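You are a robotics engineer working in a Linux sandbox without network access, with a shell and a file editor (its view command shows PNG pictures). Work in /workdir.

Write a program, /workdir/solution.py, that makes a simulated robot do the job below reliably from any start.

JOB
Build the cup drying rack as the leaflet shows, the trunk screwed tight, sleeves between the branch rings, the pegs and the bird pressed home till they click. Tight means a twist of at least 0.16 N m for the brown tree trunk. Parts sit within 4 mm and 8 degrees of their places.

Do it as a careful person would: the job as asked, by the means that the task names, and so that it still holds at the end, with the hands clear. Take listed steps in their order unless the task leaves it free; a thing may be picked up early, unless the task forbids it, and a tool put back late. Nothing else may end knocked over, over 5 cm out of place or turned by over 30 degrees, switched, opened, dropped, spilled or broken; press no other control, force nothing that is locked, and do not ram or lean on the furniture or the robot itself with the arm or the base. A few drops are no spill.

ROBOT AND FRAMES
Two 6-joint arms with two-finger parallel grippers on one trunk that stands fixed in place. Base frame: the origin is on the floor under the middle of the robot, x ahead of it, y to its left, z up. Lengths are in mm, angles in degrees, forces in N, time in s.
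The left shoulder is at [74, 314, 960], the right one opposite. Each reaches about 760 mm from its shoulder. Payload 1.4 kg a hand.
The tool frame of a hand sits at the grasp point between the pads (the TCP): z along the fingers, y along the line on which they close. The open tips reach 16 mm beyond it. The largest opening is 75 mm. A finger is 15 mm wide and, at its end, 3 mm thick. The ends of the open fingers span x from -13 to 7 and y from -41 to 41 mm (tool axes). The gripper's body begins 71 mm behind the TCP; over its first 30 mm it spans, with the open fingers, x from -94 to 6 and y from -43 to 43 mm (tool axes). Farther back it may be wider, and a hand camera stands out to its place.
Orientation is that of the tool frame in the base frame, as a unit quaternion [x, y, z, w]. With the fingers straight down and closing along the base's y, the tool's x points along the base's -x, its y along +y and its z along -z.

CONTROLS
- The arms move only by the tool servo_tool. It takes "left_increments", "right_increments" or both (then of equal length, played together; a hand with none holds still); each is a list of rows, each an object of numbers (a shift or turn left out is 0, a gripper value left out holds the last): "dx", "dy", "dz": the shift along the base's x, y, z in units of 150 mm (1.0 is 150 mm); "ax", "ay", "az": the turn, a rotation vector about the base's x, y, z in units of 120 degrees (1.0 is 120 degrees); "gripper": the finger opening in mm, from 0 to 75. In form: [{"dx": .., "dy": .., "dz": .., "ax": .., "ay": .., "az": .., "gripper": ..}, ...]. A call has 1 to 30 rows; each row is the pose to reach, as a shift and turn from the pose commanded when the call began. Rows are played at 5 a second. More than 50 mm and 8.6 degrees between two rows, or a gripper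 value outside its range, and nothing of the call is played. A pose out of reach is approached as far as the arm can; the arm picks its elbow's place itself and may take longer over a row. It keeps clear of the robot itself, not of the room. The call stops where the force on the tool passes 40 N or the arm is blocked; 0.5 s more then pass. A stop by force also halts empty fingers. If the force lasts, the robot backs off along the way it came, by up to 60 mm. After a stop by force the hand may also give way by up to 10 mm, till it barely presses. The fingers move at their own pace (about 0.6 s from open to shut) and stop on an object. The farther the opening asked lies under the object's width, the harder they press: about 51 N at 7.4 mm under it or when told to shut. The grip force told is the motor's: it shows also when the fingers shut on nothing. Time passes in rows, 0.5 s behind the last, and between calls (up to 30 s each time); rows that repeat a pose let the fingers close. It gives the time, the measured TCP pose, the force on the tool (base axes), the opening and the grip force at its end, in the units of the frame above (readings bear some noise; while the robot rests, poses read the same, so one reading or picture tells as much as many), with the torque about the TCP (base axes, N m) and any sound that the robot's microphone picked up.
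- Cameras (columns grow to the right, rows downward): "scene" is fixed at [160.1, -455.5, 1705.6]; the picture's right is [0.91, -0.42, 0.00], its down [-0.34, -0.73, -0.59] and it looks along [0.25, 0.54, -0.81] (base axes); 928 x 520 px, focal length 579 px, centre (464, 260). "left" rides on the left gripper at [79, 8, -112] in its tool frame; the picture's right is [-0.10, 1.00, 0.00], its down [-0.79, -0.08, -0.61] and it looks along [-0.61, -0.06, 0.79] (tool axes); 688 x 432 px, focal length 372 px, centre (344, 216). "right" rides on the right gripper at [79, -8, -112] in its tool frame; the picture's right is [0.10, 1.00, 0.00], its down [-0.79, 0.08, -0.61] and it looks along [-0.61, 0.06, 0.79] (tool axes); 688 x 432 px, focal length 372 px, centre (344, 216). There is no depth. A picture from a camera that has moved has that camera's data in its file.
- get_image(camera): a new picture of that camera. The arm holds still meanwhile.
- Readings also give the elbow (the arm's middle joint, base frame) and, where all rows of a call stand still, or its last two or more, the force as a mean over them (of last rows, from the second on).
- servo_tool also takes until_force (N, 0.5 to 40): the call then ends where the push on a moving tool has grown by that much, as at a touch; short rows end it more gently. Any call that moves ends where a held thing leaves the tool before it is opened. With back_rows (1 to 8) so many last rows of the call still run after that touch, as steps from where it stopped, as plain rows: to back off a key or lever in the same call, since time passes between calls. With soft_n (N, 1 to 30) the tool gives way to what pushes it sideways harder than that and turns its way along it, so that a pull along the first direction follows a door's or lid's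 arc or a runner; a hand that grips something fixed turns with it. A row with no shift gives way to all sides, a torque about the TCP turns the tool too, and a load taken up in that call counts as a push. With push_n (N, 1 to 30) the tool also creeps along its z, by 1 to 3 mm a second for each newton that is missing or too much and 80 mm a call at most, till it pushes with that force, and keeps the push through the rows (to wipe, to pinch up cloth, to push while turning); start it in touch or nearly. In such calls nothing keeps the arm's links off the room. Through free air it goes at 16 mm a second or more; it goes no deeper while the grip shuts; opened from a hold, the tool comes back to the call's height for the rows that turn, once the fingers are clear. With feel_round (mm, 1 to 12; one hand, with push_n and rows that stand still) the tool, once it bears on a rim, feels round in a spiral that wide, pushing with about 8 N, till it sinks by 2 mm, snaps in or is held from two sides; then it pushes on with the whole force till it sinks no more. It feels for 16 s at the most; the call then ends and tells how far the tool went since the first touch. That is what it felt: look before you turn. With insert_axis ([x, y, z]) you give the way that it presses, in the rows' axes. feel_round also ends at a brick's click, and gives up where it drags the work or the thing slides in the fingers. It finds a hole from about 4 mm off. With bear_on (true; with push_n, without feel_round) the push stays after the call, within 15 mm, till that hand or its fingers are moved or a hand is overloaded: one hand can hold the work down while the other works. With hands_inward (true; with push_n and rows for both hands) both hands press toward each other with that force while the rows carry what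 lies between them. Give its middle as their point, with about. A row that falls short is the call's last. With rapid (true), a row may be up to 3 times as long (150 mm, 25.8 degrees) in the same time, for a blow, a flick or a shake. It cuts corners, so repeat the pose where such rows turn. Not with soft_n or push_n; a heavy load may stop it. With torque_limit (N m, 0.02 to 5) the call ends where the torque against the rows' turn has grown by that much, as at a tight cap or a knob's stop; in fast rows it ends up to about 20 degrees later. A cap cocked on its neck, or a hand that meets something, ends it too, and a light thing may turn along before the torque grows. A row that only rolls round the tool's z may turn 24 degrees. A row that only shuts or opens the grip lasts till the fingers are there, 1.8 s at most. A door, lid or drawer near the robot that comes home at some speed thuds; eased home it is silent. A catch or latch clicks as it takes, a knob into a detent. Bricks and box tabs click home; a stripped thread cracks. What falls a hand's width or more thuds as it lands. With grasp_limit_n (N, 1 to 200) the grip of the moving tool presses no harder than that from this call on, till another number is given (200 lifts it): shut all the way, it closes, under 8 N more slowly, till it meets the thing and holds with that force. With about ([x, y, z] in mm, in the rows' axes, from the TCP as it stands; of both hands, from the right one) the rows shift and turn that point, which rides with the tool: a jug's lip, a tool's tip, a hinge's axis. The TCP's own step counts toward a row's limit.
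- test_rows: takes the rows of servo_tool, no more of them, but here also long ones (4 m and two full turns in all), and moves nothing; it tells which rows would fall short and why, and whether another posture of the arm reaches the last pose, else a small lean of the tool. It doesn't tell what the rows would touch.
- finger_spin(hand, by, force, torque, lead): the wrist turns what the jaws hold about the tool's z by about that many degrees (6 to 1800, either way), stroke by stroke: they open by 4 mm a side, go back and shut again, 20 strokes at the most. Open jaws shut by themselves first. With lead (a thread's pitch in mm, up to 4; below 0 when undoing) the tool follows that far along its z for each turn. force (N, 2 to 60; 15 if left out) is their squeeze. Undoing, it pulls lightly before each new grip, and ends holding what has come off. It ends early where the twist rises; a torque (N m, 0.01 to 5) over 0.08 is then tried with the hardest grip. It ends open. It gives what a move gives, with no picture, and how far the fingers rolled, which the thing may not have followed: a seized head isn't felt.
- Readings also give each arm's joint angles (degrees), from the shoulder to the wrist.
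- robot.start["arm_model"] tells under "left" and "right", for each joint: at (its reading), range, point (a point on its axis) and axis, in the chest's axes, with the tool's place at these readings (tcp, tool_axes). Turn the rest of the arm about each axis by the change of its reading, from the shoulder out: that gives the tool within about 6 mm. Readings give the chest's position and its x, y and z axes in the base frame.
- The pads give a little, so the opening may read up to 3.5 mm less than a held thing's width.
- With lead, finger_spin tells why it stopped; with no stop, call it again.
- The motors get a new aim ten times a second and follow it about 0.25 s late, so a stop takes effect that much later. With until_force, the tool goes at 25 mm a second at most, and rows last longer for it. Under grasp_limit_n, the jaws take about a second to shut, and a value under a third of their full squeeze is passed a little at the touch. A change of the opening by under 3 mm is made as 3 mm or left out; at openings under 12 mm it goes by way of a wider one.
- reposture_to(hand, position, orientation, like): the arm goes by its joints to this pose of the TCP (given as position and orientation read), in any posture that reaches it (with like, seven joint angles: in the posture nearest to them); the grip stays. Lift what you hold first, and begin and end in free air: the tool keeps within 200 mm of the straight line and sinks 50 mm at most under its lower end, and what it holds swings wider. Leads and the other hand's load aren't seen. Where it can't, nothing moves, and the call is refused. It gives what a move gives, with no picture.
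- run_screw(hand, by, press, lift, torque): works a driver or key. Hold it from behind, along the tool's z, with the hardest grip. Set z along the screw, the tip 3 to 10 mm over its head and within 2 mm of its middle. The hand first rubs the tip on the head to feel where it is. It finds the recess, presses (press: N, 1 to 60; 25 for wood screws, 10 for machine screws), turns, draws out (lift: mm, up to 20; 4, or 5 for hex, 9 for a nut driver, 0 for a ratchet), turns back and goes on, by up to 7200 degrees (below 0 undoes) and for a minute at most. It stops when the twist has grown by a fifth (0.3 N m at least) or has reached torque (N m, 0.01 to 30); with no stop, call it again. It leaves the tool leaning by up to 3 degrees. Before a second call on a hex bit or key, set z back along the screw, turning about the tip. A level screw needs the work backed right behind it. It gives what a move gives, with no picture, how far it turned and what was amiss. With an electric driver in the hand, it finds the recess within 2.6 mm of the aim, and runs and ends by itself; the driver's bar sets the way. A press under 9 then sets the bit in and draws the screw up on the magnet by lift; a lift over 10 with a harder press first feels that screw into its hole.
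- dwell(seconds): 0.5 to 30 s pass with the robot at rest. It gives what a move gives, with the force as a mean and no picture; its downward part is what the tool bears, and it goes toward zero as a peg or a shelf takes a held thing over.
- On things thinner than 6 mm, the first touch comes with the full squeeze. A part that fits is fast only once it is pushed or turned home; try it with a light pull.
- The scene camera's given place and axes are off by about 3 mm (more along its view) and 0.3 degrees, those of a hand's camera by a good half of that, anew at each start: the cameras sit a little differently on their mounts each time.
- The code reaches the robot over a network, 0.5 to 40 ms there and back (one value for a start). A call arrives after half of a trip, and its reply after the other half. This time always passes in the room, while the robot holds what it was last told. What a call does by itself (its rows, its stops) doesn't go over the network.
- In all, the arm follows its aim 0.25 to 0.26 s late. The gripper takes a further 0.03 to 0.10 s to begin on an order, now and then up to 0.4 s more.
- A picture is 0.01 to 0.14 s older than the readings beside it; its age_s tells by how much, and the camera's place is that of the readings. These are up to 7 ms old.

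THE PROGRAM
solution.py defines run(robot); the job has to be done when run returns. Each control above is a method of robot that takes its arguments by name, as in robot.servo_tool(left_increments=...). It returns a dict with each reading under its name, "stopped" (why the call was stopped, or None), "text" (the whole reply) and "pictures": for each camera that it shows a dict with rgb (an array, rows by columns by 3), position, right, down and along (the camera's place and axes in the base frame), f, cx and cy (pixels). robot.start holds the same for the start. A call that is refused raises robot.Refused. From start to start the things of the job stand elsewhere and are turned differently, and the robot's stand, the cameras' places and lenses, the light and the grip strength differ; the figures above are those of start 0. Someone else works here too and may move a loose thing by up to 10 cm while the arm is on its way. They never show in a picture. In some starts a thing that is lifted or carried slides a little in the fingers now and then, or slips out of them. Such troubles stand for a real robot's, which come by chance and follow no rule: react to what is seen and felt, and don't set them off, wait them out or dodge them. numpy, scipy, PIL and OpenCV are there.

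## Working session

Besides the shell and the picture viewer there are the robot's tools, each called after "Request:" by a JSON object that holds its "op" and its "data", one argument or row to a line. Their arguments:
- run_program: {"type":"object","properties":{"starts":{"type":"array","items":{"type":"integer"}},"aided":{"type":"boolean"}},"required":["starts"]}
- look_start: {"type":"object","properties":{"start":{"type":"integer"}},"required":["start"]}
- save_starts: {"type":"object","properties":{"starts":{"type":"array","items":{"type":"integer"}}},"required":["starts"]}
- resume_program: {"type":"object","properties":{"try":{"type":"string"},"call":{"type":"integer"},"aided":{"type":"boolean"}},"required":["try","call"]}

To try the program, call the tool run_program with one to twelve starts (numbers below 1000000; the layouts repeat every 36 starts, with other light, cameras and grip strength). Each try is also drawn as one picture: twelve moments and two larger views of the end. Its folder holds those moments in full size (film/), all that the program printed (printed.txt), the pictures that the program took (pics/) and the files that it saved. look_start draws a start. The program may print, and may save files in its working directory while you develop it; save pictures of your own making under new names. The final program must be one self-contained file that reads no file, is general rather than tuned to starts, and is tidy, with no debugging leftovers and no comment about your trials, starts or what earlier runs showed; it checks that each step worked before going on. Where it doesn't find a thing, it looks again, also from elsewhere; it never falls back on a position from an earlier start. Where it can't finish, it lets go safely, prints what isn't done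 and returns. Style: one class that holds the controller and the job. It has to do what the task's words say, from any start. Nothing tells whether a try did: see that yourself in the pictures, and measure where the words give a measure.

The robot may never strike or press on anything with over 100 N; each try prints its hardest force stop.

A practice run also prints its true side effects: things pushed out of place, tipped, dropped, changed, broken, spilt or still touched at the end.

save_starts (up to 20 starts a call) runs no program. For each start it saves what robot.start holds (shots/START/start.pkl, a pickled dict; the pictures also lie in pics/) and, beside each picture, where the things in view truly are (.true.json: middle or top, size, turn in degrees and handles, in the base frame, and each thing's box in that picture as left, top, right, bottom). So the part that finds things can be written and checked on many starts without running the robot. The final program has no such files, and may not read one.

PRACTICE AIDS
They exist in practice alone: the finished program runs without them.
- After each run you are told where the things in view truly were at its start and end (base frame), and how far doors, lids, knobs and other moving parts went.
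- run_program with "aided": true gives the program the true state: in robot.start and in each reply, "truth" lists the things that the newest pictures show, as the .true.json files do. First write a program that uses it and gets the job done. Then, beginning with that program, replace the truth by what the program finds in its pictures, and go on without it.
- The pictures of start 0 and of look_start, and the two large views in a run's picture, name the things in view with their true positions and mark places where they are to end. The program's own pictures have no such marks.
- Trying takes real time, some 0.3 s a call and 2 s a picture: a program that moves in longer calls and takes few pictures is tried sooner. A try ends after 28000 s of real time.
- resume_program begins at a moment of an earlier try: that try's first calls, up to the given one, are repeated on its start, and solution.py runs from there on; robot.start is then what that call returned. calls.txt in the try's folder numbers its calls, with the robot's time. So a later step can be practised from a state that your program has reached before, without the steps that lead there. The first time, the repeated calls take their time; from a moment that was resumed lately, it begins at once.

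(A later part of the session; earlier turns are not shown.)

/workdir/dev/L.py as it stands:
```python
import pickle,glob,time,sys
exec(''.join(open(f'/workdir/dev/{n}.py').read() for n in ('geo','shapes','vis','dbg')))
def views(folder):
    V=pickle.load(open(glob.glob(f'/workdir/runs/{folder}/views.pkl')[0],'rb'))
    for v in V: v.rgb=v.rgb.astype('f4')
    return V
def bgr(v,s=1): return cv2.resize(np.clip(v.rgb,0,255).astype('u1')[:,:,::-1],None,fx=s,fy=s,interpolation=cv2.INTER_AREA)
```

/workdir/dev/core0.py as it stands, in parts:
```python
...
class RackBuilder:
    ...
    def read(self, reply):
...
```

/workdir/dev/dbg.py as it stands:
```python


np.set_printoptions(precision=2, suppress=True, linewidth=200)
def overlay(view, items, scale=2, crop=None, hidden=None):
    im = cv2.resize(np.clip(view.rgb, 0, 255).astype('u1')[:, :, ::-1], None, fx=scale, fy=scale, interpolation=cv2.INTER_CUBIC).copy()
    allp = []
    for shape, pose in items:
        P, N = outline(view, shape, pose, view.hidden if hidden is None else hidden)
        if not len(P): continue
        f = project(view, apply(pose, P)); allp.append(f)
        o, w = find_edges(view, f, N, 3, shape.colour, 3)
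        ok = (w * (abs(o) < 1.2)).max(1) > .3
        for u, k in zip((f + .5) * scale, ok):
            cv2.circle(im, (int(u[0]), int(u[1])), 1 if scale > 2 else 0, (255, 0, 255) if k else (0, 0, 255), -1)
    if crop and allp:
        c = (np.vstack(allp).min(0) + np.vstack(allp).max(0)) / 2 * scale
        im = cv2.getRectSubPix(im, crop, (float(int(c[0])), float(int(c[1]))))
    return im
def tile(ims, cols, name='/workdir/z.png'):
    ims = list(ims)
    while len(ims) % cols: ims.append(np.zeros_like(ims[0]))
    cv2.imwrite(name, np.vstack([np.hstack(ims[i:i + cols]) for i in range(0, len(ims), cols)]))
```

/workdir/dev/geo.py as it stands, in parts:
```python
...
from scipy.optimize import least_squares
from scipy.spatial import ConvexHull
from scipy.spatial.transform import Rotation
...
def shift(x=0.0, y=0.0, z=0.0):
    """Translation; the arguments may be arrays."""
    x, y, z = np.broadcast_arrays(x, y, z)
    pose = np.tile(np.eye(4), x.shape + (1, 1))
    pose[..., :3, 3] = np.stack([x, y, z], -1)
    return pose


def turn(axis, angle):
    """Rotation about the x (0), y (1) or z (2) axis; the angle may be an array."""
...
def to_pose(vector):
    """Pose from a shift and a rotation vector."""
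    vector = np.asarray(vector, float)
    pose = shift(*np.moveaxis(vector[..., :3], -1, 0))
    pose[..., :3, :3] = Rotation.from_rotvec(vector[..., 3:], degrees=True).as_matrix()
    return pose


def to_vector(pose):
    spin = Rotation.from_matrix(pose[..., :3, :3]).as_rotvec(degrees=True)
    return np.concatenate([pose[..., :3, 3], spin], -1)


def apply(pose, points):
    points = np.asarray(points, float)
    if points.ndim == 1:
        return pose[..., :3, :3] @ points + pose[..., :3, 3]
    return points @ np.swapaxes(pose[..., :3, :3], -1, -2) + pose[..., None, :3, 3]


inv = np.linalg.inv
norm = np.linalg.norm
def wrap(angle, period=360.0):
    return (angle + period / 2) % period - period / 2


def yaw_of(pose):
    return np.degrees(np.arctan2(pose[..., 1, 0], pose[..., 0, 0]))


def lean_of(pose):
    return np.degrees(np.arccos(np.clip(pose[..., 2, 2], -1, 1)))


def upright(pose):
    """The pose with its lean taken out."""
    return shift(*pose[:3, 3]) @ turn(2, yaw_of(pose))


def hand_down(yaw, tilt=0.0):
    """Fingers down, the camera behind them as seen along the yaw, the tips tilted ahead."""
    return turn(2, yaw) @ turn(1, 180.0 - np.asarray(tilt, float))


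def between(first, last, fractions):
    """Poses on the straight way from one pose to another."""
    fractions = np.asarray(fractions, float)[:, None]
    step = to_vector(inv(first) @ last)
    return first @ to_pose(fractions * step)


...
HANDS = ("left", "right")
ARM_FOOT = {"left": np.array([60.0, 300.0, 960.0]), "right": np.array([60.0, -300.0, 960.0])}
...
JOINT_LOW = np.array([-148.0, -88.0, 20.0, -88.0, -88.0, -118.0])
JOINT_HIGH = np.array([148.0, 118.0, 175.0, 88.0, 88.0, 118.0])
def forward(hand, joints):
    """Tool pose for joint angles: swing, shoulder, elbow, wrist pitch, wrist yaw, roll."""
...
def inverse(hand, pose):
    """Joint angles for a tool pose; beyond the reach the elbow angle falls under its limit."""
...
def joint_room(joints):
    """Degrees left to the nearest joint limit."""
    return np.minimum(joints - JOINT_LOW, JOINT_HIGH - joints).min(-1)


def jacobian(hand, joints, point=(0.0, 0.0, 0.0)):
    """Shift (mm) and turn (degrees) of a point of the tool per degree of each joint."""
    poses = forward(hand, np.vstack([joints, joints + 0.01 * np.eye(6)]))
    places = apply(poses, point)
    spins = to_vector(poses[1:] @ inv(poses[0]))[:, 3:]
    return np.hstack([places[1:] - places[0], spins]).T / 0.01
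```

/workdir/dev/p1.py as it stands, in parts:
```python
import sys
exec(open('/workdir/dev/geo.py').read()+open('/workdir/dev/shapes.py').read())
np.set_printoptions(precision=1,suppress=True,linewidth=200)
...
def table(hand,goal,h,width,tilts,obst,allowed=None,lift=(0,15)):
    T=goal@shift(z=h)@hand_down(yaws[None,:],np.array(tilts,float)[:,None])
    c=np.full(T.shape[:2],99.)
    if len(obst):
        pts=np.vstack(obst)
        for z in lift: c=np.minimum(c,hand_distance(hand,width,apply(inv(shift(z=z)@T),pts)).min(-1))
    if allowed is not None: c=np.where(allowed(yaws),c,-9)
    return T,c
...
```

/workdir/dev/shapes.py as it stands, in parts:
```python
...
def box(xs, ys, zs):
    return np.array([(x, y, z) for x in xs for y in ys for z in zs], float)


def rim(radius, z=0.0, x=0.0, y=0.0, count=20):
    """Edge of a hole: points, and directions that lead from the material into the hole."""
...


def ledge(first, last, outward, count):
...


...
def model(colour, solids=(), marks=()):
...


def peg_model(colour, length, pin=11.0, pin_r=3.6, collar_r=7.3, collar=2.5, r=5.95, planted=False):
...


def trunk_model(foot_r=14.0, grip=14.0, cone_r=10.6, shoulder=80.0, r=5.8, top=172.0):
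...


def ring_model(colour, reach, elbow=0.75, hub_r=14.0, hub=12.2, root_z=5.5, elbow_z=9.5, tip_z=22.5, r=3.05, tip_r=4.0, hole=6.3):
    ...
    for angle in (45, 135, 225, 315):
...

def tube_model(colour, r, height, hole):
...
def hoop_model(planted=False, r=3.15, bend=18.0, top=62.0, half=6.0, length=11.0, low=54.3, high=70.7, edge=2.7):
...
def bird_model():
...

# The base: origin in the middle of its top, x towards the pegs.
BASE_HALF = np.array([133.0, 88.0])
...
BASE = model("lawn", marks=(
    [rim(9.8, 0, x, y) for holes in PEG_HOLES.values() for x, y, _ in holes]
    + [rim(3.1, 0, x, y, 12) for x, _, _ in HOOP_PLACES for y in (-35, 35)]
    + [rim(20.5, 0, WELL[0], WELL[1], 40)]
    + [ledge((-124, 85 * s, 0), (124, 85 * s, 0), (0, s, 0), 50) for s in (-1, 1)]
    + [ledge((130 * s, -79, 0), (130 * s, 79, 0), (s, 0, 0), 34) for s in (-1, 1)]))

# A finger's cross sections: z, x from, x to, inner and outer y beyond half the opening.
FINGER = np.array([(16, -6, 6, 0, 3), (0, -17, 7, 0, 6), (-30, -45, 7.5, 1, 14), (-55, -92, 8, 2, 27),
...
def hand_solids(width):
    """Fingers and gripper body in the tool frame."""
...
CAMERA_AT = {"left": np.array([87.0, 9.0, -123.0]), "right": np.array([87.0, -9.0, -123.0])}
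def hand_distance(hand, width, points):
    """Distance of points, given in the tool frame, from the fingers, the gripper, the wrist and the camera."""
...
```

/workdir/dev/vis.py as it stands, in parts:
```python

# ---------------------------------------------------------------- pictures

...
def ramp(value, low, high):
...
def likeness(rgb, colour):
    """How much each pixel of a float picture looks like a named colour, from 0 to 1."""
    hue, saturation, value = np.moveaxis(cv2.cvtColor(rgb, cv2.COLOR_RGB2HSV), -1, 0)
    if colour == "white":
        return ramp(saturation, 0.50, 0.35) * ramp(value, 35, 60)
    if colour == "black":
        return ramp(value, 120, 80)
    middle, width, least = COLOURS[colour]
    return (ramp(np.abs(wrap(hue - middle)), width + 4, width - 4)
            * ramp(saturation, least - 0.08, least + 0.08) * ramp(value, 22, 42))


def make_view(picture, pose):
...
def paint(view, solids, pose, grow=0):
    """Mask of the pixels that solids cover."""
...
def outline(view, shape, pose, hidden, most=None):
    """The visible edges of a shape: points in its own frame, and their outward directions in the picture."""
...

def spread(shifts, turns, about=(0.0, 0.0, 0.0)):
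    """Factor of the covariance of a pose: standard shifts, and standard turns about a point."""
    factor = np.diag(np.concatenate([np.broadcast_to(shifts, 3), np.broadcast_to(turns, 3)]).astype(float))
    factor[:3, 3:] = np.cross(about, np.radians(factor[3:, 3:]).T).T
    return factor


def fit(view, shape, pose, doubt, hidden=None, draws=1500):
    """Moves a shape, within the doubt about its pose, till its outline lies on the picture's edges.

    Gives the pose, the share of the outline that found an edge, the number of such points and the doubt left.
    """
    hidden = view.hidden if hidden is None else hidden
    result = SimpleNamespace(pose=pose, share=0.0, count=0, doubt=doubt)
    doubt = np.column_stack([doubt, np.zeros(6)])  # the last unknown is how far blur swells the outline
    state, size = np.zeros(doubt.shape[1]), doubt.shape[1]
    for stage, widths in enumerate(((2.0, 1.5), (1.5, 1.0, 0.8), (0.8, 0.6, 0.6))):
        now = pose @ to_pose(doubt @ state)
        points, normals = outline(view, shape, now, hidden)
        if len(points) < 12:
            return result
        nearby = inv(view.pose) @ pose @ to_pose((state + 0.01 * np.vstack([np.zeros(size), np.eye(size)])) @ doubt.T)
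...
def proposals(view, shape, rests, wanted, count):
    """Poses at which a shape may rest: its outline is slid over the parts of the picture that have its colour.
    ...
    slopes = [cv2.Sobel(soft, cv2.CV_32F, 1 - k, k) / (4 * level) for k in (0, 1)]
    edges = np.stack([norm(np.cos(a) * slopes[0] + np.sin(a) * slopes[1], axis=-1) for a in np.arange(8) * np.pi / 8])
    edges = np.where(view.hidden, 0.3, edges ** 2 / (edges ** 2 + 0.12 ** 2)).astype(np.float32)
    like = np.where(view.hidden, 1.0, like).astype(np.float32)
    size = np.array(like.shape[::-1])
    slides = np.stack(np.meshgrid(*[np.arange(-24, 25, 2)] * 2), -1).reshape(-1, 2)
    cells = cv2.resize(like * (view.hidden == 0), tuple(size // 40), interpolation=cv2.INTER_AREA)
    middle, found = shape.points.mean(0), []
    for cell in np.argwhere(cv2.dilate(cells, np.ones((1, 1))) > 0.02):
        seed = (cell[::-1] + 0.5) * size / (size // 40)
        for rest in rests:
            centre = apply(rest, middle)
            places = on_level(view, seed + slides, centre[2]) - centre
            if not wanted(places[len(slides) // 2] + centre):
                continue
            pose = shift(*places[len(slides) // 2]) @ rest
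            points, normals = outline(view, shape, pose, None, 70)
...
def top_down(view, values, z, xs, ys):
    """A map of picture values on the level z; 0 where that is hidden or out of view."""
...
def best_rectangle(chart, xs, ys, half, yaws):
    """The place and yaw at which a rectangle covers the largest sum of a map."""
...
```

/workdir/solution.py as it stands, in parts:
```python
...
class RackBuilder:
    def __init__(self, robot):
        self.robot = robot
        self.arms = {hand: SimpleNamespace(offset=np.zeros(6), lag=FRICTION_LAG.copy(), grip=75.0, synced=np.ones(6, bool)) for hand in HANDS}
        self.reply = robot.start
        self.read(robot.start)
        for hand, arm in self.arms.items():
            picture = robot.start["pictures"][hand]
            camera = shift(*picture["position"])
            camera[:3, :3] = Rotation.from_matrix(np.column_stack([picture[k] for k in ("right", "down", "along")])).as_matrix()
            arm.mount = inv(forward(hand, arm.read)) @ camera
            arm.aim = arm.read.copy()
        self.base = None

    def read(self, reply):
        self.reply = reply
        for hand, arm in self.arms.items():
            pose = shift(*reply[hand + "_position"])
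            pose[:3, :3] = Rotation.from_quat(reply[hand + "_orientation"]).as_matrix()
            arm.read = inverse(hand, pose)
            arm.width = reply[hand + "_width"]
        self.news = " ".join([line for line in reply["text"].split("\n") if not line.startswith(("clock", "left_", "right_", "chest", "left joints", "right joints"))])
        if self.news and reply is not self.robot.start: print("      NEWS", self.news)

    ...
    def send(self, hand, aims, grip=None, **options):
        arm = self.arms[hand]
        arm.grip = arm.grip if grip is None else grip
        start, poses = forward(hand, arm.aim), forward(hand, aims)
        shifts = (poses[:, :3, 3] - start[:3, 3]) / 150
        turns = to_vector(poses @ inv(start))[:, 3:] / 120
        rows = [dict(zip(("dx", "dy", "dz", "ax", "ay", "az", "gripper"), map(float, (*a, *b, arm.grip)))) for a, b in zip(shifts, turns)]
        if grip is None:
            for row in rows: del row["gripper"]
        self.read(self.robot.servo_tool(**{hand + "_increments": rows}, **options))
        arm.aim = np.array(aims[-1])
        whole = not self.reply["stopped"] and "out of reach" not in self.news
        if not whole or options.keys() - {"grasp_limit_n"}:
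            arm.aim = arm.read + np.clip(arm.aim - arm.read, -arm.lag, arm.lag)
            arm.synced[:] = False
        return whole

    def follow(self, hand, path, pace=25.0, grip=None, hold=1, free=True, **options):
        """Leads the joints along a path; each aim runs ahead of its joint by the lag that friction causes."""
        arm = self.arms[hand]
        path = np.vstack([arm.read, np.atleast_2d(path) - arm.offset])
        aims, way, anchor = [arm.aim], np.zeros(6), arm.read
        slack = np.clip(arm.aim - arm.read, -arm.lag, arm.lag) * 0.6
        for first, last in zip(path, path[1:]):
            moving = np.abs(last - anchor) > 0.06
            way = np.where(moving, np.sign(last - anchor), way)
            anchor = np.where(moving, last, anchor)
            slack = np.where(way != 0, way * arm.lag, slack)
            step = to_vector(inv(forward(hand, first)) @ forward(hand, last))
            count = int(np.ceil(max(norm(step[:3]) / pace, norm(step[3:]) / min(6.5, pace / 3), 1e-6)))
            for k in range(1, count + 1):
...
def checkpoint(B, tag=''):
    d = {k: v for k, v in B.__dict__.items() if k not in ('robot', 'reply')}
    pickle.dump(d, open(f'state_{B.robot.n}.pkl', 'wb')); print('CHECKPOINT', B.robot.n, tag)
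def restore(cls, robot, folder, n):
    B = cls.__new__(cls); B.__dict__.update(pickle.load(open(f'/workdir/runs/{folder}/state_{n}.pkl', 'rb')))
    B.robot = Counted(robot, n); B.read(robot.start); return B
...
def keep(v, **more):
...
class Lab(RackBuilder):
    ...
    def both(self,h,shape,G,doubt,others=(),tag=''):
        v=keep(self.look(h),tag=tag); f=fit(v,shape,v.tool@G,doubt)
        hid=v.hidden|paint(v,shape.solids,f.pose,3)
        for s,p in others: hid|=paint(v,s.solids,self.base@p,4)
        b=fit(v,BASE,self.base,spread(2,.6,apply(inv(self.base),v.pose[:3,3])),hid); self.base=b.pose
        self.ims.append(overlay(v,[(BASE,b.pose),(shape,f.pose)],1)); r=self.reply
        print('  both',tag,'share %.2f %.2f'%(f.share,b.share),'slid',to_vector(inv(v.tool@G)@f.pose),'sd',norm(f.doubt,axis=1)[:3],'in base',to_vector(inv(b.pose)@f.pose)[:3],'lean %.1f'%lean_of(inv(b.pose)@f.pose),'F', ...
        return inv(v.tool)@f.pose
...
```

View /workdir/z.png

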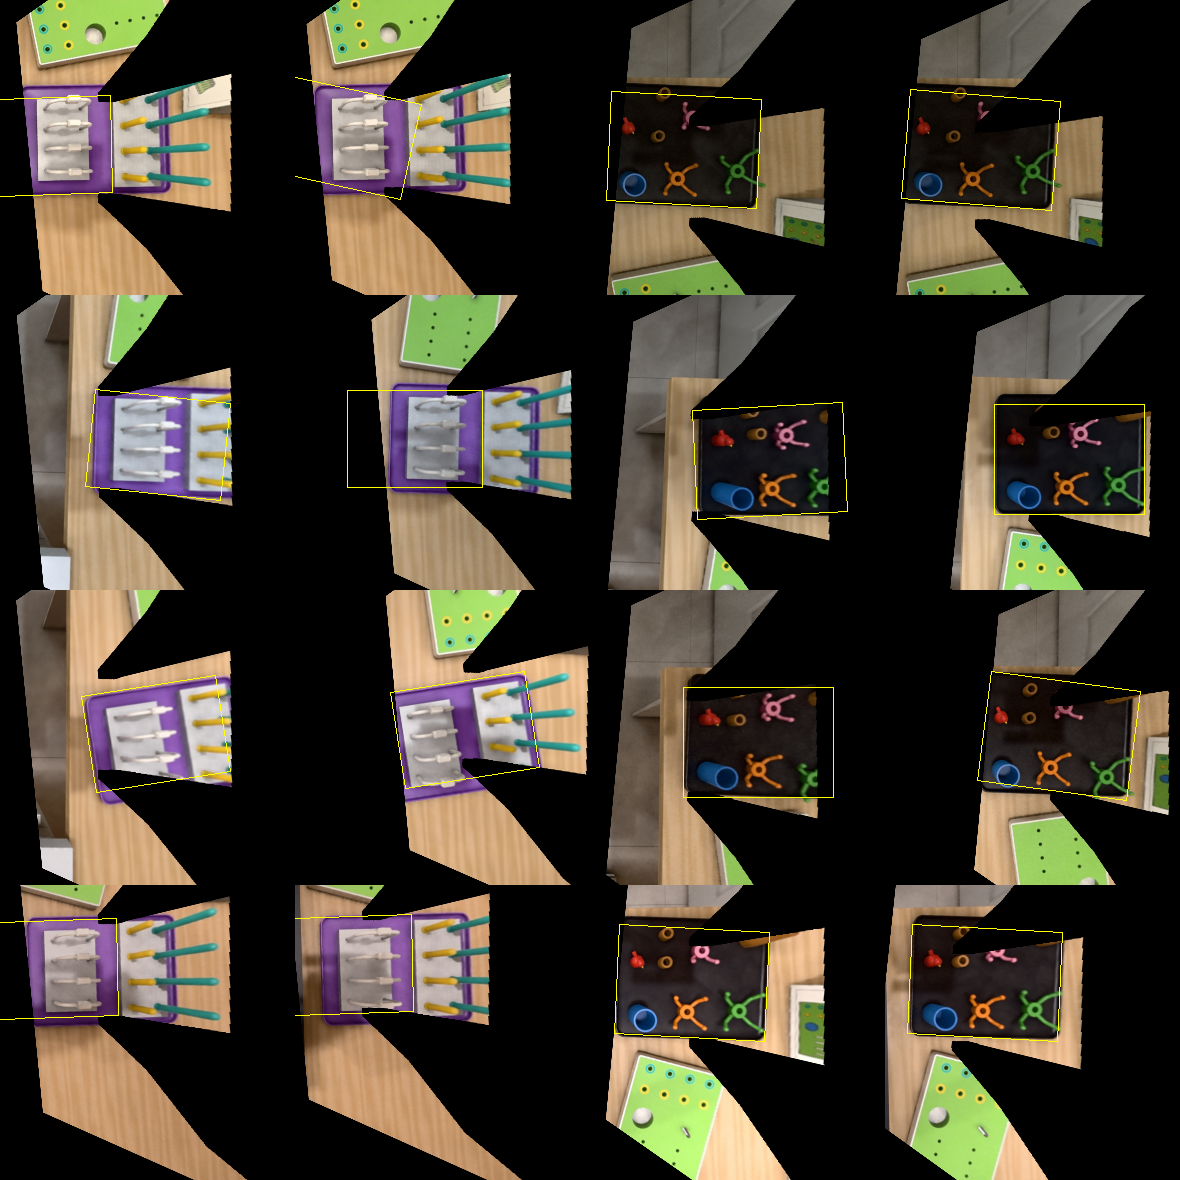

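```bash
cd /workdir; cat > dev/t9.py <<'EOF'
exec(open('/workdir/dev/L.py').read())
TABLE=745
def search(view):
    xs, ys = np.arange(120, 760, 6.0), np.arange(-330, 380, 6.0)
    lawn = likeness(view.rgb, "lawn")
    cover, pose = best_rectangle(top_down(view, 1.5 * lawn - 0.5, 765, xs, ys), xs, ys, BASE_HALF - 3, np.arange(0, 180, 6))
    pose=shift(z=765)@pose; out=[]
    for flip in (0,180):
        f=fit(view,BASE_RIM,pose@turn(2,flip),spread((10,10,16),(4,4,4)),draws=4000); a=f.share
        f=fit(view,BASE_RIM,f.pose,spread(5,2),draws=3000); b=f.share
        f=fit(view,BASE,f.pose,spread(3,1.5),draws=3000); out.append((f.share,f,a,b))
    return cover,max(out,key=lambda o:o[0]),min(o[0] for o in out)
BASE_RIM=model('lawn',marks=[BASE.marks[-168:]])
ims=[]
for n in (16,3,10,11,17,33):
    V=views(f'024_start{n}')
    for v in (V[0],V[5]) if len(V)>5 else V[:1]:
        s=''
        for k in range(6):
            w=SimpleNamespace(**vars(v)); rng=np.random.default_rng(k)
            if k: w.pose=v.pose@to_pose(np.r_[0,0,0,rng.normal(size=3)*2.5])
            t=time.time(); c,(sh,f,a,b),o=search(w); s+=' | %.2f %.2f %.2f %.2f/%.2f'%(c,a,b,sh,o)
            if k==0: p=to_vector(f.pose); ims.append(overlay(v,[(BASE,f.pose)],1)[::2,::2])
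        print(n,s,p.round(),'%.1f'%(time.time()-t))
tile(ims,4)
EOF
python3 dev/t9.py
```

```text
16  | 0.77 1.00 1.00 0.34/0.24 | 0.74 1.00 1.00 1.00/0.34 | 0.77 0.76 0.76 0.28/0.24 | 0.73 1.00 1.00 1.00/0.34 | 0.79 0.68 0.68 0.28/0.24 | 0.81 0.68 0.68 0.28/0.24 [426. -52. 772.   2.  -5.  35.] 0.6
3  | 0.83 1.00 1.00 1.00/0.32 | 0.79 1.00 1.00 1.00/0.32 | 0.80 1.00 1.00 1.00/0.32 | 0.61 1.00 1.00 1.00/0.32 | 0.86 1.00 1.00 1.00/0.32 | 0.87 1.00 1.00 1.00/0.32 [ 515.   70.  763.   -2.    0. -149.] 0.7
3  | 0.66 1.00 1.00 1.00/0.38 | 0.65 1.00 1.00 1.00/0.38 | 0.65 1.00 1.00 1.00/0.34 | 0.53 1.00 1.00 1.00/0.38 | 0.69 0.92 1.00 1.00/0.34 | 0.69 0.85 0.85 0.39/0.33 [ 520.   54.  773.    0.   -7. -145.] 0.5
10  | 0.79 1.00 1.00 1.00/0.30 | 0.79 0.99 0.99 1.00/0.30 | 0.79 1.00 1.00 1.00/0.30 | 0.70 1.00 1.00 1.00/0.30 | 0.83 1.00 1.00 1.00/0.30 | 0.83 0.99 0.99 1.00/0.30 [365.  56. 770.  -2.  -0. 174.] 0.7
10  | 0.70 0.99 0.99 1.00/0.30 | 0.69 1.00 1.00 1.00/0.30 | 0.69 1.00 1.00 1.00/0.30 | 0.61 1.00 1.00 1.00/0.30 | 0.74 1.00 1.00 1.00/0.30 | 0.73 1.00 1.00 1.00/0.30 [362.  41. 768.   0.   1. 167.] 0.5
11  | 0.73 1.00 1.00 1.00/0.34 | 0.68 1.00 1.00 1.00/0.34 | 0.71 1.00 1.00 1.00/0.34 | 0.56 1.00 1.00 1.00/0.34 | 0.75 1.00 1.00 1.00/0.34 | 0.77 1.00 1.00 1.00/0.34 [490.  20. 763.  -2.   0. -84.] 0.6
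11  | 0.72 1.00 1.00 1.00/0.36 | 0.72 1.00 1.00 1.00/0.36 | 0.71 1.00 1.00 1.00/0.36 | 0.59 1.00 1.00 1.00/0.36 | 0.75 1.00 1.00 1.00/0.36 | 0.75 1.00 1.00 1.00/0.34 [488.  12. 773.  -3.  -4. -81.] 0.6
17  | 0.69 1.00 1.00 1.00/0.41 | 0.66 1.00 1.00 1.00/0.41 | 0.68 1.00 1.00 1.00/0.41 | 0.54 1.00 1.00 1.00/0.41 | 0.70 0.90 0.90 1.00/0.35 | 0.70 0.90 0.90 1.00/0.41 [531.  18. 769.   2.  -2.  79.] 0.6
17  | 0.79 1.00 1.00 0.96/0.31 | 0.77 1.00 1.00 1.00/0.30 | 0.79 1.00 1.00 0.98/0.30 | 0.65 1.00 1.00 1.00/0.29 | 0.81 1.00 1.00 0.57/0.31 | 0.84 1.00 1.00 0.51/0.30 [543.  -5. 776.  -5.   0.  82.] 0.5
33  | 0.51 1.00 1.00 1.00/0.34 | 0.49 1.00 1.00 1.00/0.34 | 0.51 1.00 1.00 1.00/0.34 | 0.50 1.00 1.00 1.00/0.34 | 0.52 1.00 1.00 1.00/0.34 | 0.54 1.00 1.00 1.00/0.34 [319. -65. 766.   2.   0. -75.] 0.4
33  | 0.65 1.00 1.00 1.00/0.35 | 0.62 1.00 1.00 1.00/0.35 | 0.66 1.00 1.00 1.00/0.35 | 0.64 1.00 1.00 1.00/0.34 | 0.66 1.00 1.00 1.00/0.35 | 0.69 1.00 1.00 1.00/0.35 [305. -76. 769.  -2.   2. -75.] 0.5
```

```bash
cd /workdir; python3 - <<'EOF'
s=open('dev/vis.py').read()
a=s.index('def spread('); b=s.index('def fit(')
s=s[:a]+'''def spread(shifts, turns, frame=np.eye(4)):
    """Doubt about a pose, as a factor of its covariance: standard shifts along and turns about the axes of a frame."""
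    factor = np.zeros((6, 6))
    factor[:3, :3], factor[3:, 3:] = frame[:3, :3] * shifts, frame[:3, :3] * turns
    factor[:3, 3:] = np.cross(frame[:3, 3], np.radians(factor[3:, 3:]).T).T
    return factor


def summed(*doubts):
    both = np.hstack(doubts)
    return np.linalg.cholesky(both @ both.T + 1e-9 * np.eye(6))


'''+s[b:]
s=s.replace('''    if colour == "black":
        return ramp(value, 120, 80)
''','''    if colour == "black":
        return ramp(value / np.percentile(value, 92), 0.36, 0.26)
''')
s=s.replace("np.argwhere(cv2.dilate(cells, np.ones((1, 1))) > 0.02)","np.argwhere(cells > 0.02)")
s=s.replace("result = SimpleNamespace(pose=pose, share=0.0, count=0, doubt=doubt)","result = SimpleNamespace(pose=pose, share=0.0, count=0, doubt=doubt, swell=0.0)")
open('dev/vis.py','w').write(s)

s=open('dev/shapes.py').read()
a=s.index('# The base: origin'); b=s.index("# A finger's cross")
s=s[:a]+'''def posed(shape, pose):
    """The same shape, described in another frame."""
    marks = np.hstack([apply(pose, shape.marks[:, :3]), shape.marks[:, 3:] @ pose[:3, :3].T])
    return SimpleNamespace(colour=shape.colour, solids=[apply(pose, solid) for solid in shape.solids], marks=marks,
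                           points=apply(pose, shape.points))


# The base: origin in the middle of its top, x towards the pegs.
BASE_HALF = np.array([133.0, 88.0])
STUD, WELL = (14.0, 36.0), (14.0, -48.0)
YELLOW_HOLES, TEAL_HOLES = ([(x, y) for y in (-60.0, -20.0, 20.0, 60.0)] for x in (70.0, 112.0))
HOOP_PLACES = [(x, 0.0) for x in (-31.0, -58.0, -85.0, -112.0)]
BASE_EDGE = model("lawn", marks=([ledge((-124, 85 * s, 0), (124, 85 * s, 0), (0, s, 0), 50) for s in (-1, 1)]
                                 + [ledge((130 * s, -79, 0), (130 * s, 79, 0), (s, 0, 0), 34) for s in (-1, 1)]))
BASE = model("lawn", marks=([rim(9.8, 0, x, y) for x, y in YELLOW_HOLES + TEAL_HOLES]
                            + [rim(3.1, 0, x, y, 12) for x, _ in HOOP_PLACES for y in (-35, 35)]
                            + [rim(20.5, 0, *WELL, 40), BASE_EDGE.marks]))

'''+s[b:]
open('dev/shapes.py','w').write(s)
EOF
cat > dev/kit.py <<'EOF'


# ---------------------------------------------------------------- the kit and the leaflet

TABLE, TRAY_FLOOR, BASE_TOP = 745.0, 749.0, 765.0
TRAYS = {"left": ("purple", np.array([150.0, 110.0])), "right": ("black", np.array([150.0, 120.0]))}
TRUNK_TOP = 172.0


def kind(name, hand, shape, thick, pinch, depth, tilts, *, standing=None, floor=TRAY_FLOOR, period=5, gap=16.0,
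         snaps=False, sides=None):
    """A sort of part and how it is handled.

    thick is its width between the pads, which hold it pinch above its foot and depth beyond the TCP; gap is the
    further opening on the way to it. tilts are the least, best and greatest tilt of the hand, and sides the yaws of
    the hand that fit its faces. It looks the same after a turn by period, and like standing where it stands.
    """
    return SimpleNamespace(name=name, hand=hand, shape=shape, thick=thick, pinch=pinch, depth=depth, tilts=tilts,
                           standing=standing or shape, floor=floor, period=period, gap=gap, snaps=snaps, sides=sides)


TRUNK = kind("trunk", "right", trunk_model(), 11.6, 116, 0, (10, 15, 45), gap=32)
YELLOW = kind("yellow peg", "left", peg_model("yellow", 61), 11.9, 47, 0, (10, 22, 45), snaps=True,
              standing=peg_model("yellow", 61, planted=True))
TEAL = kind("teal peg", "left", peg_model("teal", 106), 11.9, 86, 0, (10, 20, 45), snaps=True,
            standing=peg_model("teal", 106, planted=True))
HOOP = kind("hoop", "left", hoop_model(), 12, 64, 0, (0, 12, 25), standing=hoop_model(planted=True), period=180,
            sides=(90, 270))
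HOLDER = kind("holder", "right", tube_model("blue", 20, 52, 17), 40, 40, 3, (0, 15, 45))
GREEN, ORANGE, PINK = (kind(colour + " ring", "right", ring_model(colour, reach), 28, 10.5, 10.5, (0, 15, 40), period=90)
                       for colour, reach in (("green", 48), ("orange", 39), ("pink", 31)))
SLEEVE = kind("sleeve", "right", tube_model("brown", 11, 20, 6.3), 22, 14, 9, (0, 15, 40))
BIRD = kind("bird", "right", bird_model(), 22.4, 13, 6, (0, 15, 40), period=360, snaps=True)

# Each step: the part, its place on the base, the height at which it enters and the height at which it sits.
LEAFLET = ([(TRUNK, STUD, 16.0, 0.0)]
           + [(YELLOW, hole, 0.0, -11.5) for hole in YELLOW_HOLES]
           + [(TEAL, hole, 0.0, -11.5) for hole in TEAL_HOLES]
           + [(HOOP, place, 0.0, -12.0) for place in HOOP_PLACES]
           + [(HOLDER, WELL, 0.0, -14.0)]
           + [(part, STUD, TRUNK_TOP, seat) for part, seat in
              ((GREEN, 80.0), (SLEEVE, 92.0), (ORANGE, 112.0), (SLEEVE, 124.0), (PINK, 144.0), (BIRD, 156.0))])

FRICTION_LAG = np.array([0.35, 1.45, 0.7, 1.25, 1.1, 0.7])  # degrees by which each joint trails its aim
STIFFNESS = np.array([80.0, 80.0, 80.0, 10.0, 10.0, 10.0])  # N m per radian
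SHOULDER_ONLY = np.eye(6)[1]
STAND_FRONT, STAND_TOP = 152.0, 868.0  # the plate that carries the arms


def yield_under(hand, joints, point, force, twist=0.0):
    """How far the joints' aims must lead for the tool to exert a force at a point and a twist about the vertical."""
    slopes = jacobian(hand, joints, point)
    return np.degrees((np.degrees(slopes[:3].T @ force) / 1000 + slopes[5] * twist) / STIFFNESS)
EOF
cat > dev/core.py <<'EOF'


class RackBuilder:
    """Controller and job. Poses are 4 x 4 matrices; a step that fails raises RuntimeError and is tried anew."""

    def __init__(self, robot):
        self.robot = robot
        self.arms = {hand: SimpleNamespace(offset=np.zeros(6), lag=FRICTION_LAG.copy(), fine=FRICTION_LAG.copy(),
                                           synced=np.ones(6, bool)) for hand in HANDS}
        self.read(robot.start)
        for hand, arm in self.arms.items():
            picture = robot.start["pictures"][hand]
            camera = shift(*picture["position"])
            axes = np.column_stack([picture[axis] for axis in ("right", "down", "along")])
            camera[:3, :3] = Rotation.from_matrix(axes).as_matrix()
            arm.mount = inv(forward(hand, arm.read)) @ camera
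            arm.aim = arm.read.copy()
        self.base, self.base_doubt = None, None
        self.trays, self.far = {}, 900.0
        self.loose, self.seated, self.held = [], [], None
        self.active, self.clicked = None, False

    # ------------------------------------------------------------ moving

    def read(self, reply):
        self.reply = reply
        for hand, arm in self.arms.items():
            pose = shift(*reply[hand + "_position"])
            pose[:3, :3] = Rotation.from_quat(reply[hand + "_orientation"]).as_matrix()
            arm.read, arm.width = inverse(hand, pose), reply[hand + "_width"]
        news = " ".join([line for line in reply["text"].split("\n") if not line.startswith(("clock", "left_", "right_", "chest", "left joints", "right joints"))]) #dbg
        if news and reply is not self.robot.start: self.note("NEWS", news) #dbg

    def joints(self, hand):
        return self.arms[hand].read + self.arms[hand].offset

    def tool(self, hand):
        return forward(hand, self.joints(hand))

    def send(self, hand, aims, grip=None):
        """Plays aims for the joints as rows."""
        arm = self.arms[hand]
        start, poses = forward(hand, arm.aim), forward(hand, np.clip(aims, JOINT_LOW + 0.3, JOINT_HIGH - 0.3))
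        steps = np.hstack([(poses[:, :3, 3] - start[:3, 3]) / 150, to_vector(poses @ inv(start))[:, 3:] / 120])
        fingers = {} if grip is None else {"gripper": float(grip)}
        rows = [dict(zip(("dx", "dy", "dz", "ax", "ay", "az"), map(float, step)), **fingers) for step in steps]
        self.read(self.robot.servo_tool(**{hand + "_increments": rows}))
        arm.aim = inverse(hand, poses[-1])
        self.clicked |= any(sound in self.reply["text"] for sound in ("snap", "click"))
        if self.reply["stopped"] or "out of reach" in self.reply["text"]:
            arm.aim = arm.read + np.clip(arm.aim - arm.read, -arm.lag, arm.lag)
            arm.synced[:] = False
            raise RuntimeError(f"the {hand} arm stopped short ({self.reply['stopped'] or 'out of reach'})")

    def follow(self, hand, path, pace=25.0, grip=None, wait=0, free=True):
        """Leads the joints along a path; each aim runs ahead of its joint by the lag that friction causes.

        pace is the longest step in mm, and wait the number of rows given to the fingers first. From a move through
        free air the lags are learnt.
        """
        arm = self.arms[hand]
        path = np.vstack([arm.read, np.atleast_2d(path) - arm.offset])
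        if joint_room(path[1:]).min() < 0:
            raise RuntimeError(f"a pose is out of the {hand} arm's reach")
        aims, way, anchor = [arm.aim] * (1 + wait), np.zeros(6), arm.read
        slack = np.clip(arm.aim - arm.read, -arm.lag, arm.lag) * 0.6
        for first, last in zip(path, path[1:]):
            moving = np.abs(last - anchor) > 0.06
            way, anchor = np.where(moving, np.sign(last - anchor), way), np.where(moving, last, anchor)
            slack = np.where(way != 0, way * arm.lag, slack)
            for aim in stepped(hand, first, last, pace, min(6.5, pace / 3)) + slack:
                aims += list(stepped(hand, aims[-1], np.clip(aim, JOINT_LOW + 0.3, JOINT_HIGH - 0.3), 42, 7.5))
        aims, before = aims[1:] + aims[-1:] * 2, arm.read
        for k in range(0, len(aims), 30):
            self.send(hand, aims[k:k + 30], grip)
        if free:
            moved = (np.abs(arm.read - before) > 0.4) & (way != 0)
            error = arm.read + way * arm.lag - arm.aim
            arm.lag -= 0.12 * np.clip(error * way, -1, 1) * (moved & arm.synced)
            arm.aim = arm.aim + error * moved * np.where(arm.synced, 0.25, 1.0)
            arm.synced |= moved

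    def glide(self, hand, pose, pace=10.0, **options):
        """Moves the tool in a straight line."""
        now = self.tool(hand)
        count = 1 + int(norm(pose[:3, 3] - now[:3, 3]) / 20)
        self.follow(hand, inverse(hand, between(now, pose, np.arange(1, count + 1) / count)), pace, **options)

    def rise(self, hand, height, **options):
        """Moves the tool straight up, as far as the arm reaches."""
        heights = np.linspace(0, height, 8)
        room = joint_room(inverse(hand, shift(z=heights) @ self.tool(hand)))
        self.glide(hand, shift(z=heights[max(0, np.argmax(np.append(room, 0) < 2) - 1)]) @ self.tool(hand), **options)

    def fingers(self, hand, width):
        self.send(hand, [self.arms[hand].aim] * 4, width)

    def press(self, hand, force, point):
        """Pushes down with a point of the tool."""
        arm = self.arms[hand]
        aim = arm.read + yield_under(hand, self.joints(hand), point, -force * Z) + 1.5 * SHOULDER_ONLY
        self.send(hand, np.vstack([stepped(hand, arm.aim, aim, 14, 2.5, least=3), aim, aim]))

    def ease(self, hand):
        """Takes the load off the arm."""
        arm = self.arms[hand]
        for _ in range(2):
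            if np.any(np.abs(arm.aim - arm.read) > 0.6 * arm.lag):
                self.send(hand, stepped(hand, arm.aim, arm.read, 20, 3, least=3))

    # ------------------------------------------------------------ keeping clear

    def obstacles(self, but=None):
        points = [apply(part.pose, part.kind.shape.points) for part in self.loose if part is not but]
        points += [apply(self.base @ part.seat, part.kind.shape.points) for part in self.seated if part is not but]
        return np.vstack([np.empty((0, 3)), *points])

    def clearance(self, hand, poses, width, points):
        """Distance of the hand, at each of many poses, from points, the table, the robot's stand and the leaflet."""
        corners = apply(poses, np.vstack([box((-94, 8), (-43, 43), (-66, -101)), CAMERA_AT[hand]]))
        x, y, z = np.moveaxis(corners, -1, 0)
        stand = np.minimum(np.hypot(np.maximum(x - STAND_FRONT, 0), np.maximum(z - STAND_TOP, 0)),
                           np.hypot(x - ARM_FOOT[hand][0], y - ARM_FOOT[hand][1]) - 70)
        gaps = np.minimum(np.minimum(stand, self.far + 0.4 * (z - TABLE) - x), z - BASE_TOP)
        gaps = np.minimum(gaps[:, :-1].min(1), gaps[:, -1] - 22)
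        for k, pose in enumerate(poses):
            seen = apply(inv(pose), points)
            seen = seen[(np.abs(seen - (0, 0, -130)) < (145, 100, 185)).all(1)]
            gaps[k] = min(gaps[k], hand_distance(hand, width, seen).min(initial=40))
        return gaps

    def margin(self, hand, poses, width, points, lifts=(0.0,), up=0.0):
        """How safe each of many poses is, in mm of clearance; nearness to a joint's limit counts likewise."""
        flat = poses.reshape(-1, 4, 4)
        margins = np.minimum(*(joint_room(inverse(hand, shift(z=z) @ flat)) for z in (0.0, up))) / 2.5
        for z in lifts:
            live = margins > 0
            if live.any():
                margins[live] = np.minimum(margins[live], self.clearance(hand, shift(z=z) @ flat[live], width, points))
        return margins.reshape(poses.shape[:-2])

    def travel(self, hand, pose, grip=None):
        """Goes to a pose by the way that keeps best clear of everything; the other arm makes room first."""
        if self.active != hand:
            self.active = hand
            self.park(HANDS[1 - HANDS.index(hand)])
        self.follow(hand, self.route(hand, pose, grip), 30.0, grip)

    def park(self, hand):
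        side = 1 if hand == "left" else -1
        pose = shift(300, side * 440, 1000) @ hand_down(side * 25, 5)
        if norm(self.tool(hand)[:3, 3] - pose[:3, 3]) > 20:
            self.follow(hand, self.route(hand, pose), 30.0)

    def route(self, hand, pose, grip=None):
        ends = np.array([self.joints(hand), inverse(hand, pose)])
        ways = [ends]
        for height, pull in ((30, 0), (60, 0), (60, 60), (110, 0), (110, 70), (170, 0), (170, 90), (230, 70), (230, 150)):
            vias = np.array([raised(hand, joints, height, pull) for joints in ends])
            ways += [np.vstack([ends[0], via, ends[1]]) for via in (vias, vias[0], vias[1]) if joint_room(via).min() > 2]
        points, width = self.obstacles()[::3], max(self.arms[hand].width, grip or 0)
        load = np.array([[0.0, 0.0, 16.0]])
        if self.held and self.held.hand == hand:
            load = np.vstack([load, apply(self.held.grasp, self.held.kind.shape.points[::6])])
        tree, best = cKDTree(np.vstack([points, [0, 0, 0]])), (np.inf, None)
        for way in ways:
            joints = np.vstack([stepped(hand, first, last, 16, 5) for first, last in zip(way, way[1:])])
            if len(joints) >= best[0]:
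                continue
            poses = forward(hand, joints)
            carried = apply(poses, load)
            gaps = np.minimum(tree.query(carried, distance_upper_bound=40)[0], carried[..., 2] - BASE_TOP).min(1)
            gaps = np.minimum(gaps, self.clearance(hand, poses, width, points))
            cost = len(joints) + (np.maximum(32 - gaps, 0) ** 3).sum() / 150
            if cost < best[0]:
                best = cost, way[1:]
                worst = gaps.min(), gaps[2:-3].min(initial=99) #dbg
        if worst[1] < 15: self.note("route", len(best[1]), "gap %.0f %.0f" % worst) #dbg
        return best[1]

    # ------------------------------------------------------------ seeing

    def look(self, hand):
        arm, tool = self.arms[hand], self.tool(hand)
        view = make_view(self.robot.get_image(camera=hand)["pictures"][hand], tool @ arm.mount)
        view.hand, view.read, view.tool = hand, arm.read, tool
        view.hidden = paint(view, hand_solids(arm.width), tool, 5)
        self.keep(view) #dbg
        return view

    def look_at(self, hand, target, height, aside=0.0):
        """Takes a picture of a place from about that height, from a direction that lies aside of the arm's own."""
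        out = target[:2] - ARM_FOOT[hand][:2]
        yaw, tilt, z, back = np.meshgrid(np.degrees(np.arctan2(out[1], out[0])) + aside * np.linspace(1, 0, 4),
                                         np.arange(0, 36, 5.0), height + np.array([0, 30, 60]), (0, 40, -40))
        behind = apply(hand_down(0, tilt), self.arms[hand].mount[:3, 3])
        reach = (z + behind[..., 2] - target[2]) * np.tan(np.radians(tilt + 27)) + behind[..., 0] + back
        poses = shift(target[0], target[1], z) @ turn(2, yaw) @ shift(-reach) @ hand_down(0, tilt)
        wish = tilt / 10 + np.abs(yaw - yaw.flat[0]) / 12 + (z - height) / 25 + np.abs(back) / 15
        margins = self.margin(hand, poses, 75, self.obstacles()[::3])
        gaps = self.clearance(hand, poses.reshape(-1, 4, 4), 75, self.obstacles()[::9]).reshape(yaw.shape)
        best = np.argmax(5 * np.minimum(margins, 3) + 0.5 * np.minimum(gaps, 25) - wish)
        self.travel(hand, poses.reshape(-1, 4, 4)[best], grip=75)
        return self.look(hand)

    def cover(self, view, parts, grow=4):
        """What the hand and some seated parts hide."""
        hidden = view.hidden.copy()
        for part in parts:
            hidden |= paint(view, part.kind.standing.solids, self.base @ part.seat, grow)
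        return hidden

    def search_base(self, view):
        """The base anywhere in a picture: its rough place, and its fit if that is sound."""
        xs, ys = np.arange(120, 760, 6.0), np.arange(-330, 380, 6.0)
        chart = top_down(view, 1.5 * likeness(view.rgb, "lawn") - 0.5, BASE_TOP, xs, ys)
        covered, rough = best_rectangle(chart, xs, ys, BASE_HALF - 3, np.arange(0, 180, 6))
        if covered < 0.1:
            return None, None
        rough, fits = shift(z=BASE_TOP) @ rough, []
        for flip in (0, 180):
            for along in (0, -14, 14):
                pose = rough @ shift(along) @ turn(2, flip)
                hidden = view.hidden.copy()
                for part in self.seated:
                    hidden |= paint(view, part.kind.standing.solids, pose @ part.seat, 8)
                found = fit(view, BASE_EDGE, pose, spread((10, 10, 16), 4), hidden, draws=4000)
                found = fit(view, BASE, found.pose, summed(2 * found.doubt, spread(3, 1.2)), hidden, draws=3000)
                fits.append(fit(view, BASE, found.pose, spread(2, 1), hidden))
        best = max(fits, key=lambda found: found.share)
        self.note("search base %.2f %d" % (best.share, best.count), to_vector(best.pose)); self.show(view, [(BASE, best.pose)]) #dbg
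        return rough, best if best.share > 0.8 and best.count > 120 else None

    def find_base(self, hand):
        """Looks for the base, from one side after another, and notes where it stands."""
        middle = np.array([430.0, 20.0, BASE_TOP])
        target = middle if self.base is None else self.base[:3, 3]
        for aside in (0, 0, 35, -35, 20, -20):
            view = self.look_at(hand, target, 985 if self.base is None or self.seated else 940, aside)
            rough, found = self.search_base(view)
            if found:
                self.set_base(found.pose)
                return view, found
            target = middle if rough is None else rough[:3, 3]
        raise RuntimeError("the base was not found")

    def set_base(self, pose):
        self.base, self.base_doubt = shift(*pose[:2, 3], BASE_TOP) @ turn(2, yaw_of(pose)), None

    def see_rack(self, view, load=0, play=1.0, stack=False):
        """Refines the base's pose from its marks and, if asked, from what stands on the stud; play is how far it may have slid."""
        camera = inv(self.base) @ view.pose
        doubt = spread(2.5, 0.7, camera) if self.base_doubt is None else summed(self.base_doubt, spread(0.3, 0.08, camera))
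        doubt = summed(doubt, spread((play, play, 0), (0, 0, 0.5 * play)))
        found = fit(view, BASE, self.base, doubt, self.cover(view, self.seated) | load)
        sure = found.share > 0.7 and found.count > 30
        text = "base %.2f/%d" % (found.share, found.count); before = self.base; items = [(BASE, found.pose)] #dbg
        if sure:
            self.base, doubt = found.pose, found.doubt
        pile = [part for part in self.seated if norm(part.seat[:2, 3] - STUD) < 5] if stack else []
        for part in pile:
            others = [other for other in pile if other.seat[2, 3] > part.seat[2, 3] + 5]
            found = fit(view, posed(part.kind.shape, part.seat), self.base, summed(doubt, spread(0.15, 0.1, part.seat)),
                        self.cover(view, others, 2) | load)
            text += " %s %.2f/%d" % (part.kind.name[:3], found.share, found.count); items.append((part.kind.shape, found.pose @ part.seat)) #dbg
            if found.share > 0.6 and found.count > 25:
                self.base, doubt, sure = found.pose, found.doubt, True
        self.base_doubt = doubt
        self.text = text + " by %s" % to_vector(inv(before) @ self.base).round(1); self.items = items #dbg
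        return sure

    def calibrate(self):
        """Finds each arm's joint offsets from several pictures of the base."""
        sights = []
        for hand in ("left", "right"):
            view, found = self.find_base(hand)
            for aside, tilt, back, height in ((50, 0, 70, 150), (-40, 0, 90, 130), (0, 20, 60, 160), (0, -10, 60, 100), (None,) * 4):
                if found.share > 0.8 and found.count > 60:
                    sights.append((hand, view.read, inv(view.pose) @ found.pose))
                    shifts = self.solve_offsets(sights)
                if aside is None:
                    break
                out = self.base[:3, 3] - ARM_FOOT[hand]
                pose = (shift(*self.base[:3, 3]) @ turn(2, aside + np.degrees(np.arctan2(out[1], out[0])))
                        @ shift(-back, 0, height) @ hand_down(0, tilt))
                poses = shift(*np.outer(-out[:2] / norm(out[:2]), np.arange(0, 160, 10))) @ pose
                room = joint_room(inverse(hand, poses))
                self.travel(hand, poses[np.argmax(np.minimum(room, 4))])
                view = self.look(hand)
                found = fit(view, BASE, self.base, spread(6, 1.6, inv(self.base) @ view.pose), draws=3000)
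                self.note("calib %.2f %d" % (found.share, found.count)) if found.share < .9 else 0 #dbg
        for hand, own in zip(HANDS, shifts):
            self.arms[hand].mount = shift(*own) @ self.arms[hand].mount

    def solve_offsets(self, sights):
        """Joint offsets and the base's pose that explain all sights of it; gives the shifts of the cameras."""
        def misfit(values):
            base, own = shift(*values[:3]) @ turn(2, values[3]), dict(zip(HANDS, values[4:].reshape(2, 9)))
            errors = [own[hand] / (0.7, 0.8, 1.0, 2.0, 1.5, 2.0, 1.2, 1.2, 1.2) for hand in HANDS] + [[values[2] - BASE_TOP]]
            for hand, joints, seen in sights:
                camera = forward(hand, joints + own[hand][:6]) @ shift(*own[hand][6:]) @ self.arms[hand].mount
                errors.append(to_vector(seen @ inv(base) @ camera) / (1, 1, 1, 0.2, 0.2, 0.2))
            return np.concatenate(errors)

        start = np.concatenate([self.base[:3, 3], [yaw_of(self.base)], np.zeros(18)])
        result = least_squares(misfit, start, loss="soft_l1", f_scale=1.5)
        self.set_base(shift(*result.x[:3]) @ turn(2, result.x[3]))
        for hand, own in zip(HANDS, result.x[4:].reshape(2, 9)):
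            self.arms[hand].offset = own[:6]
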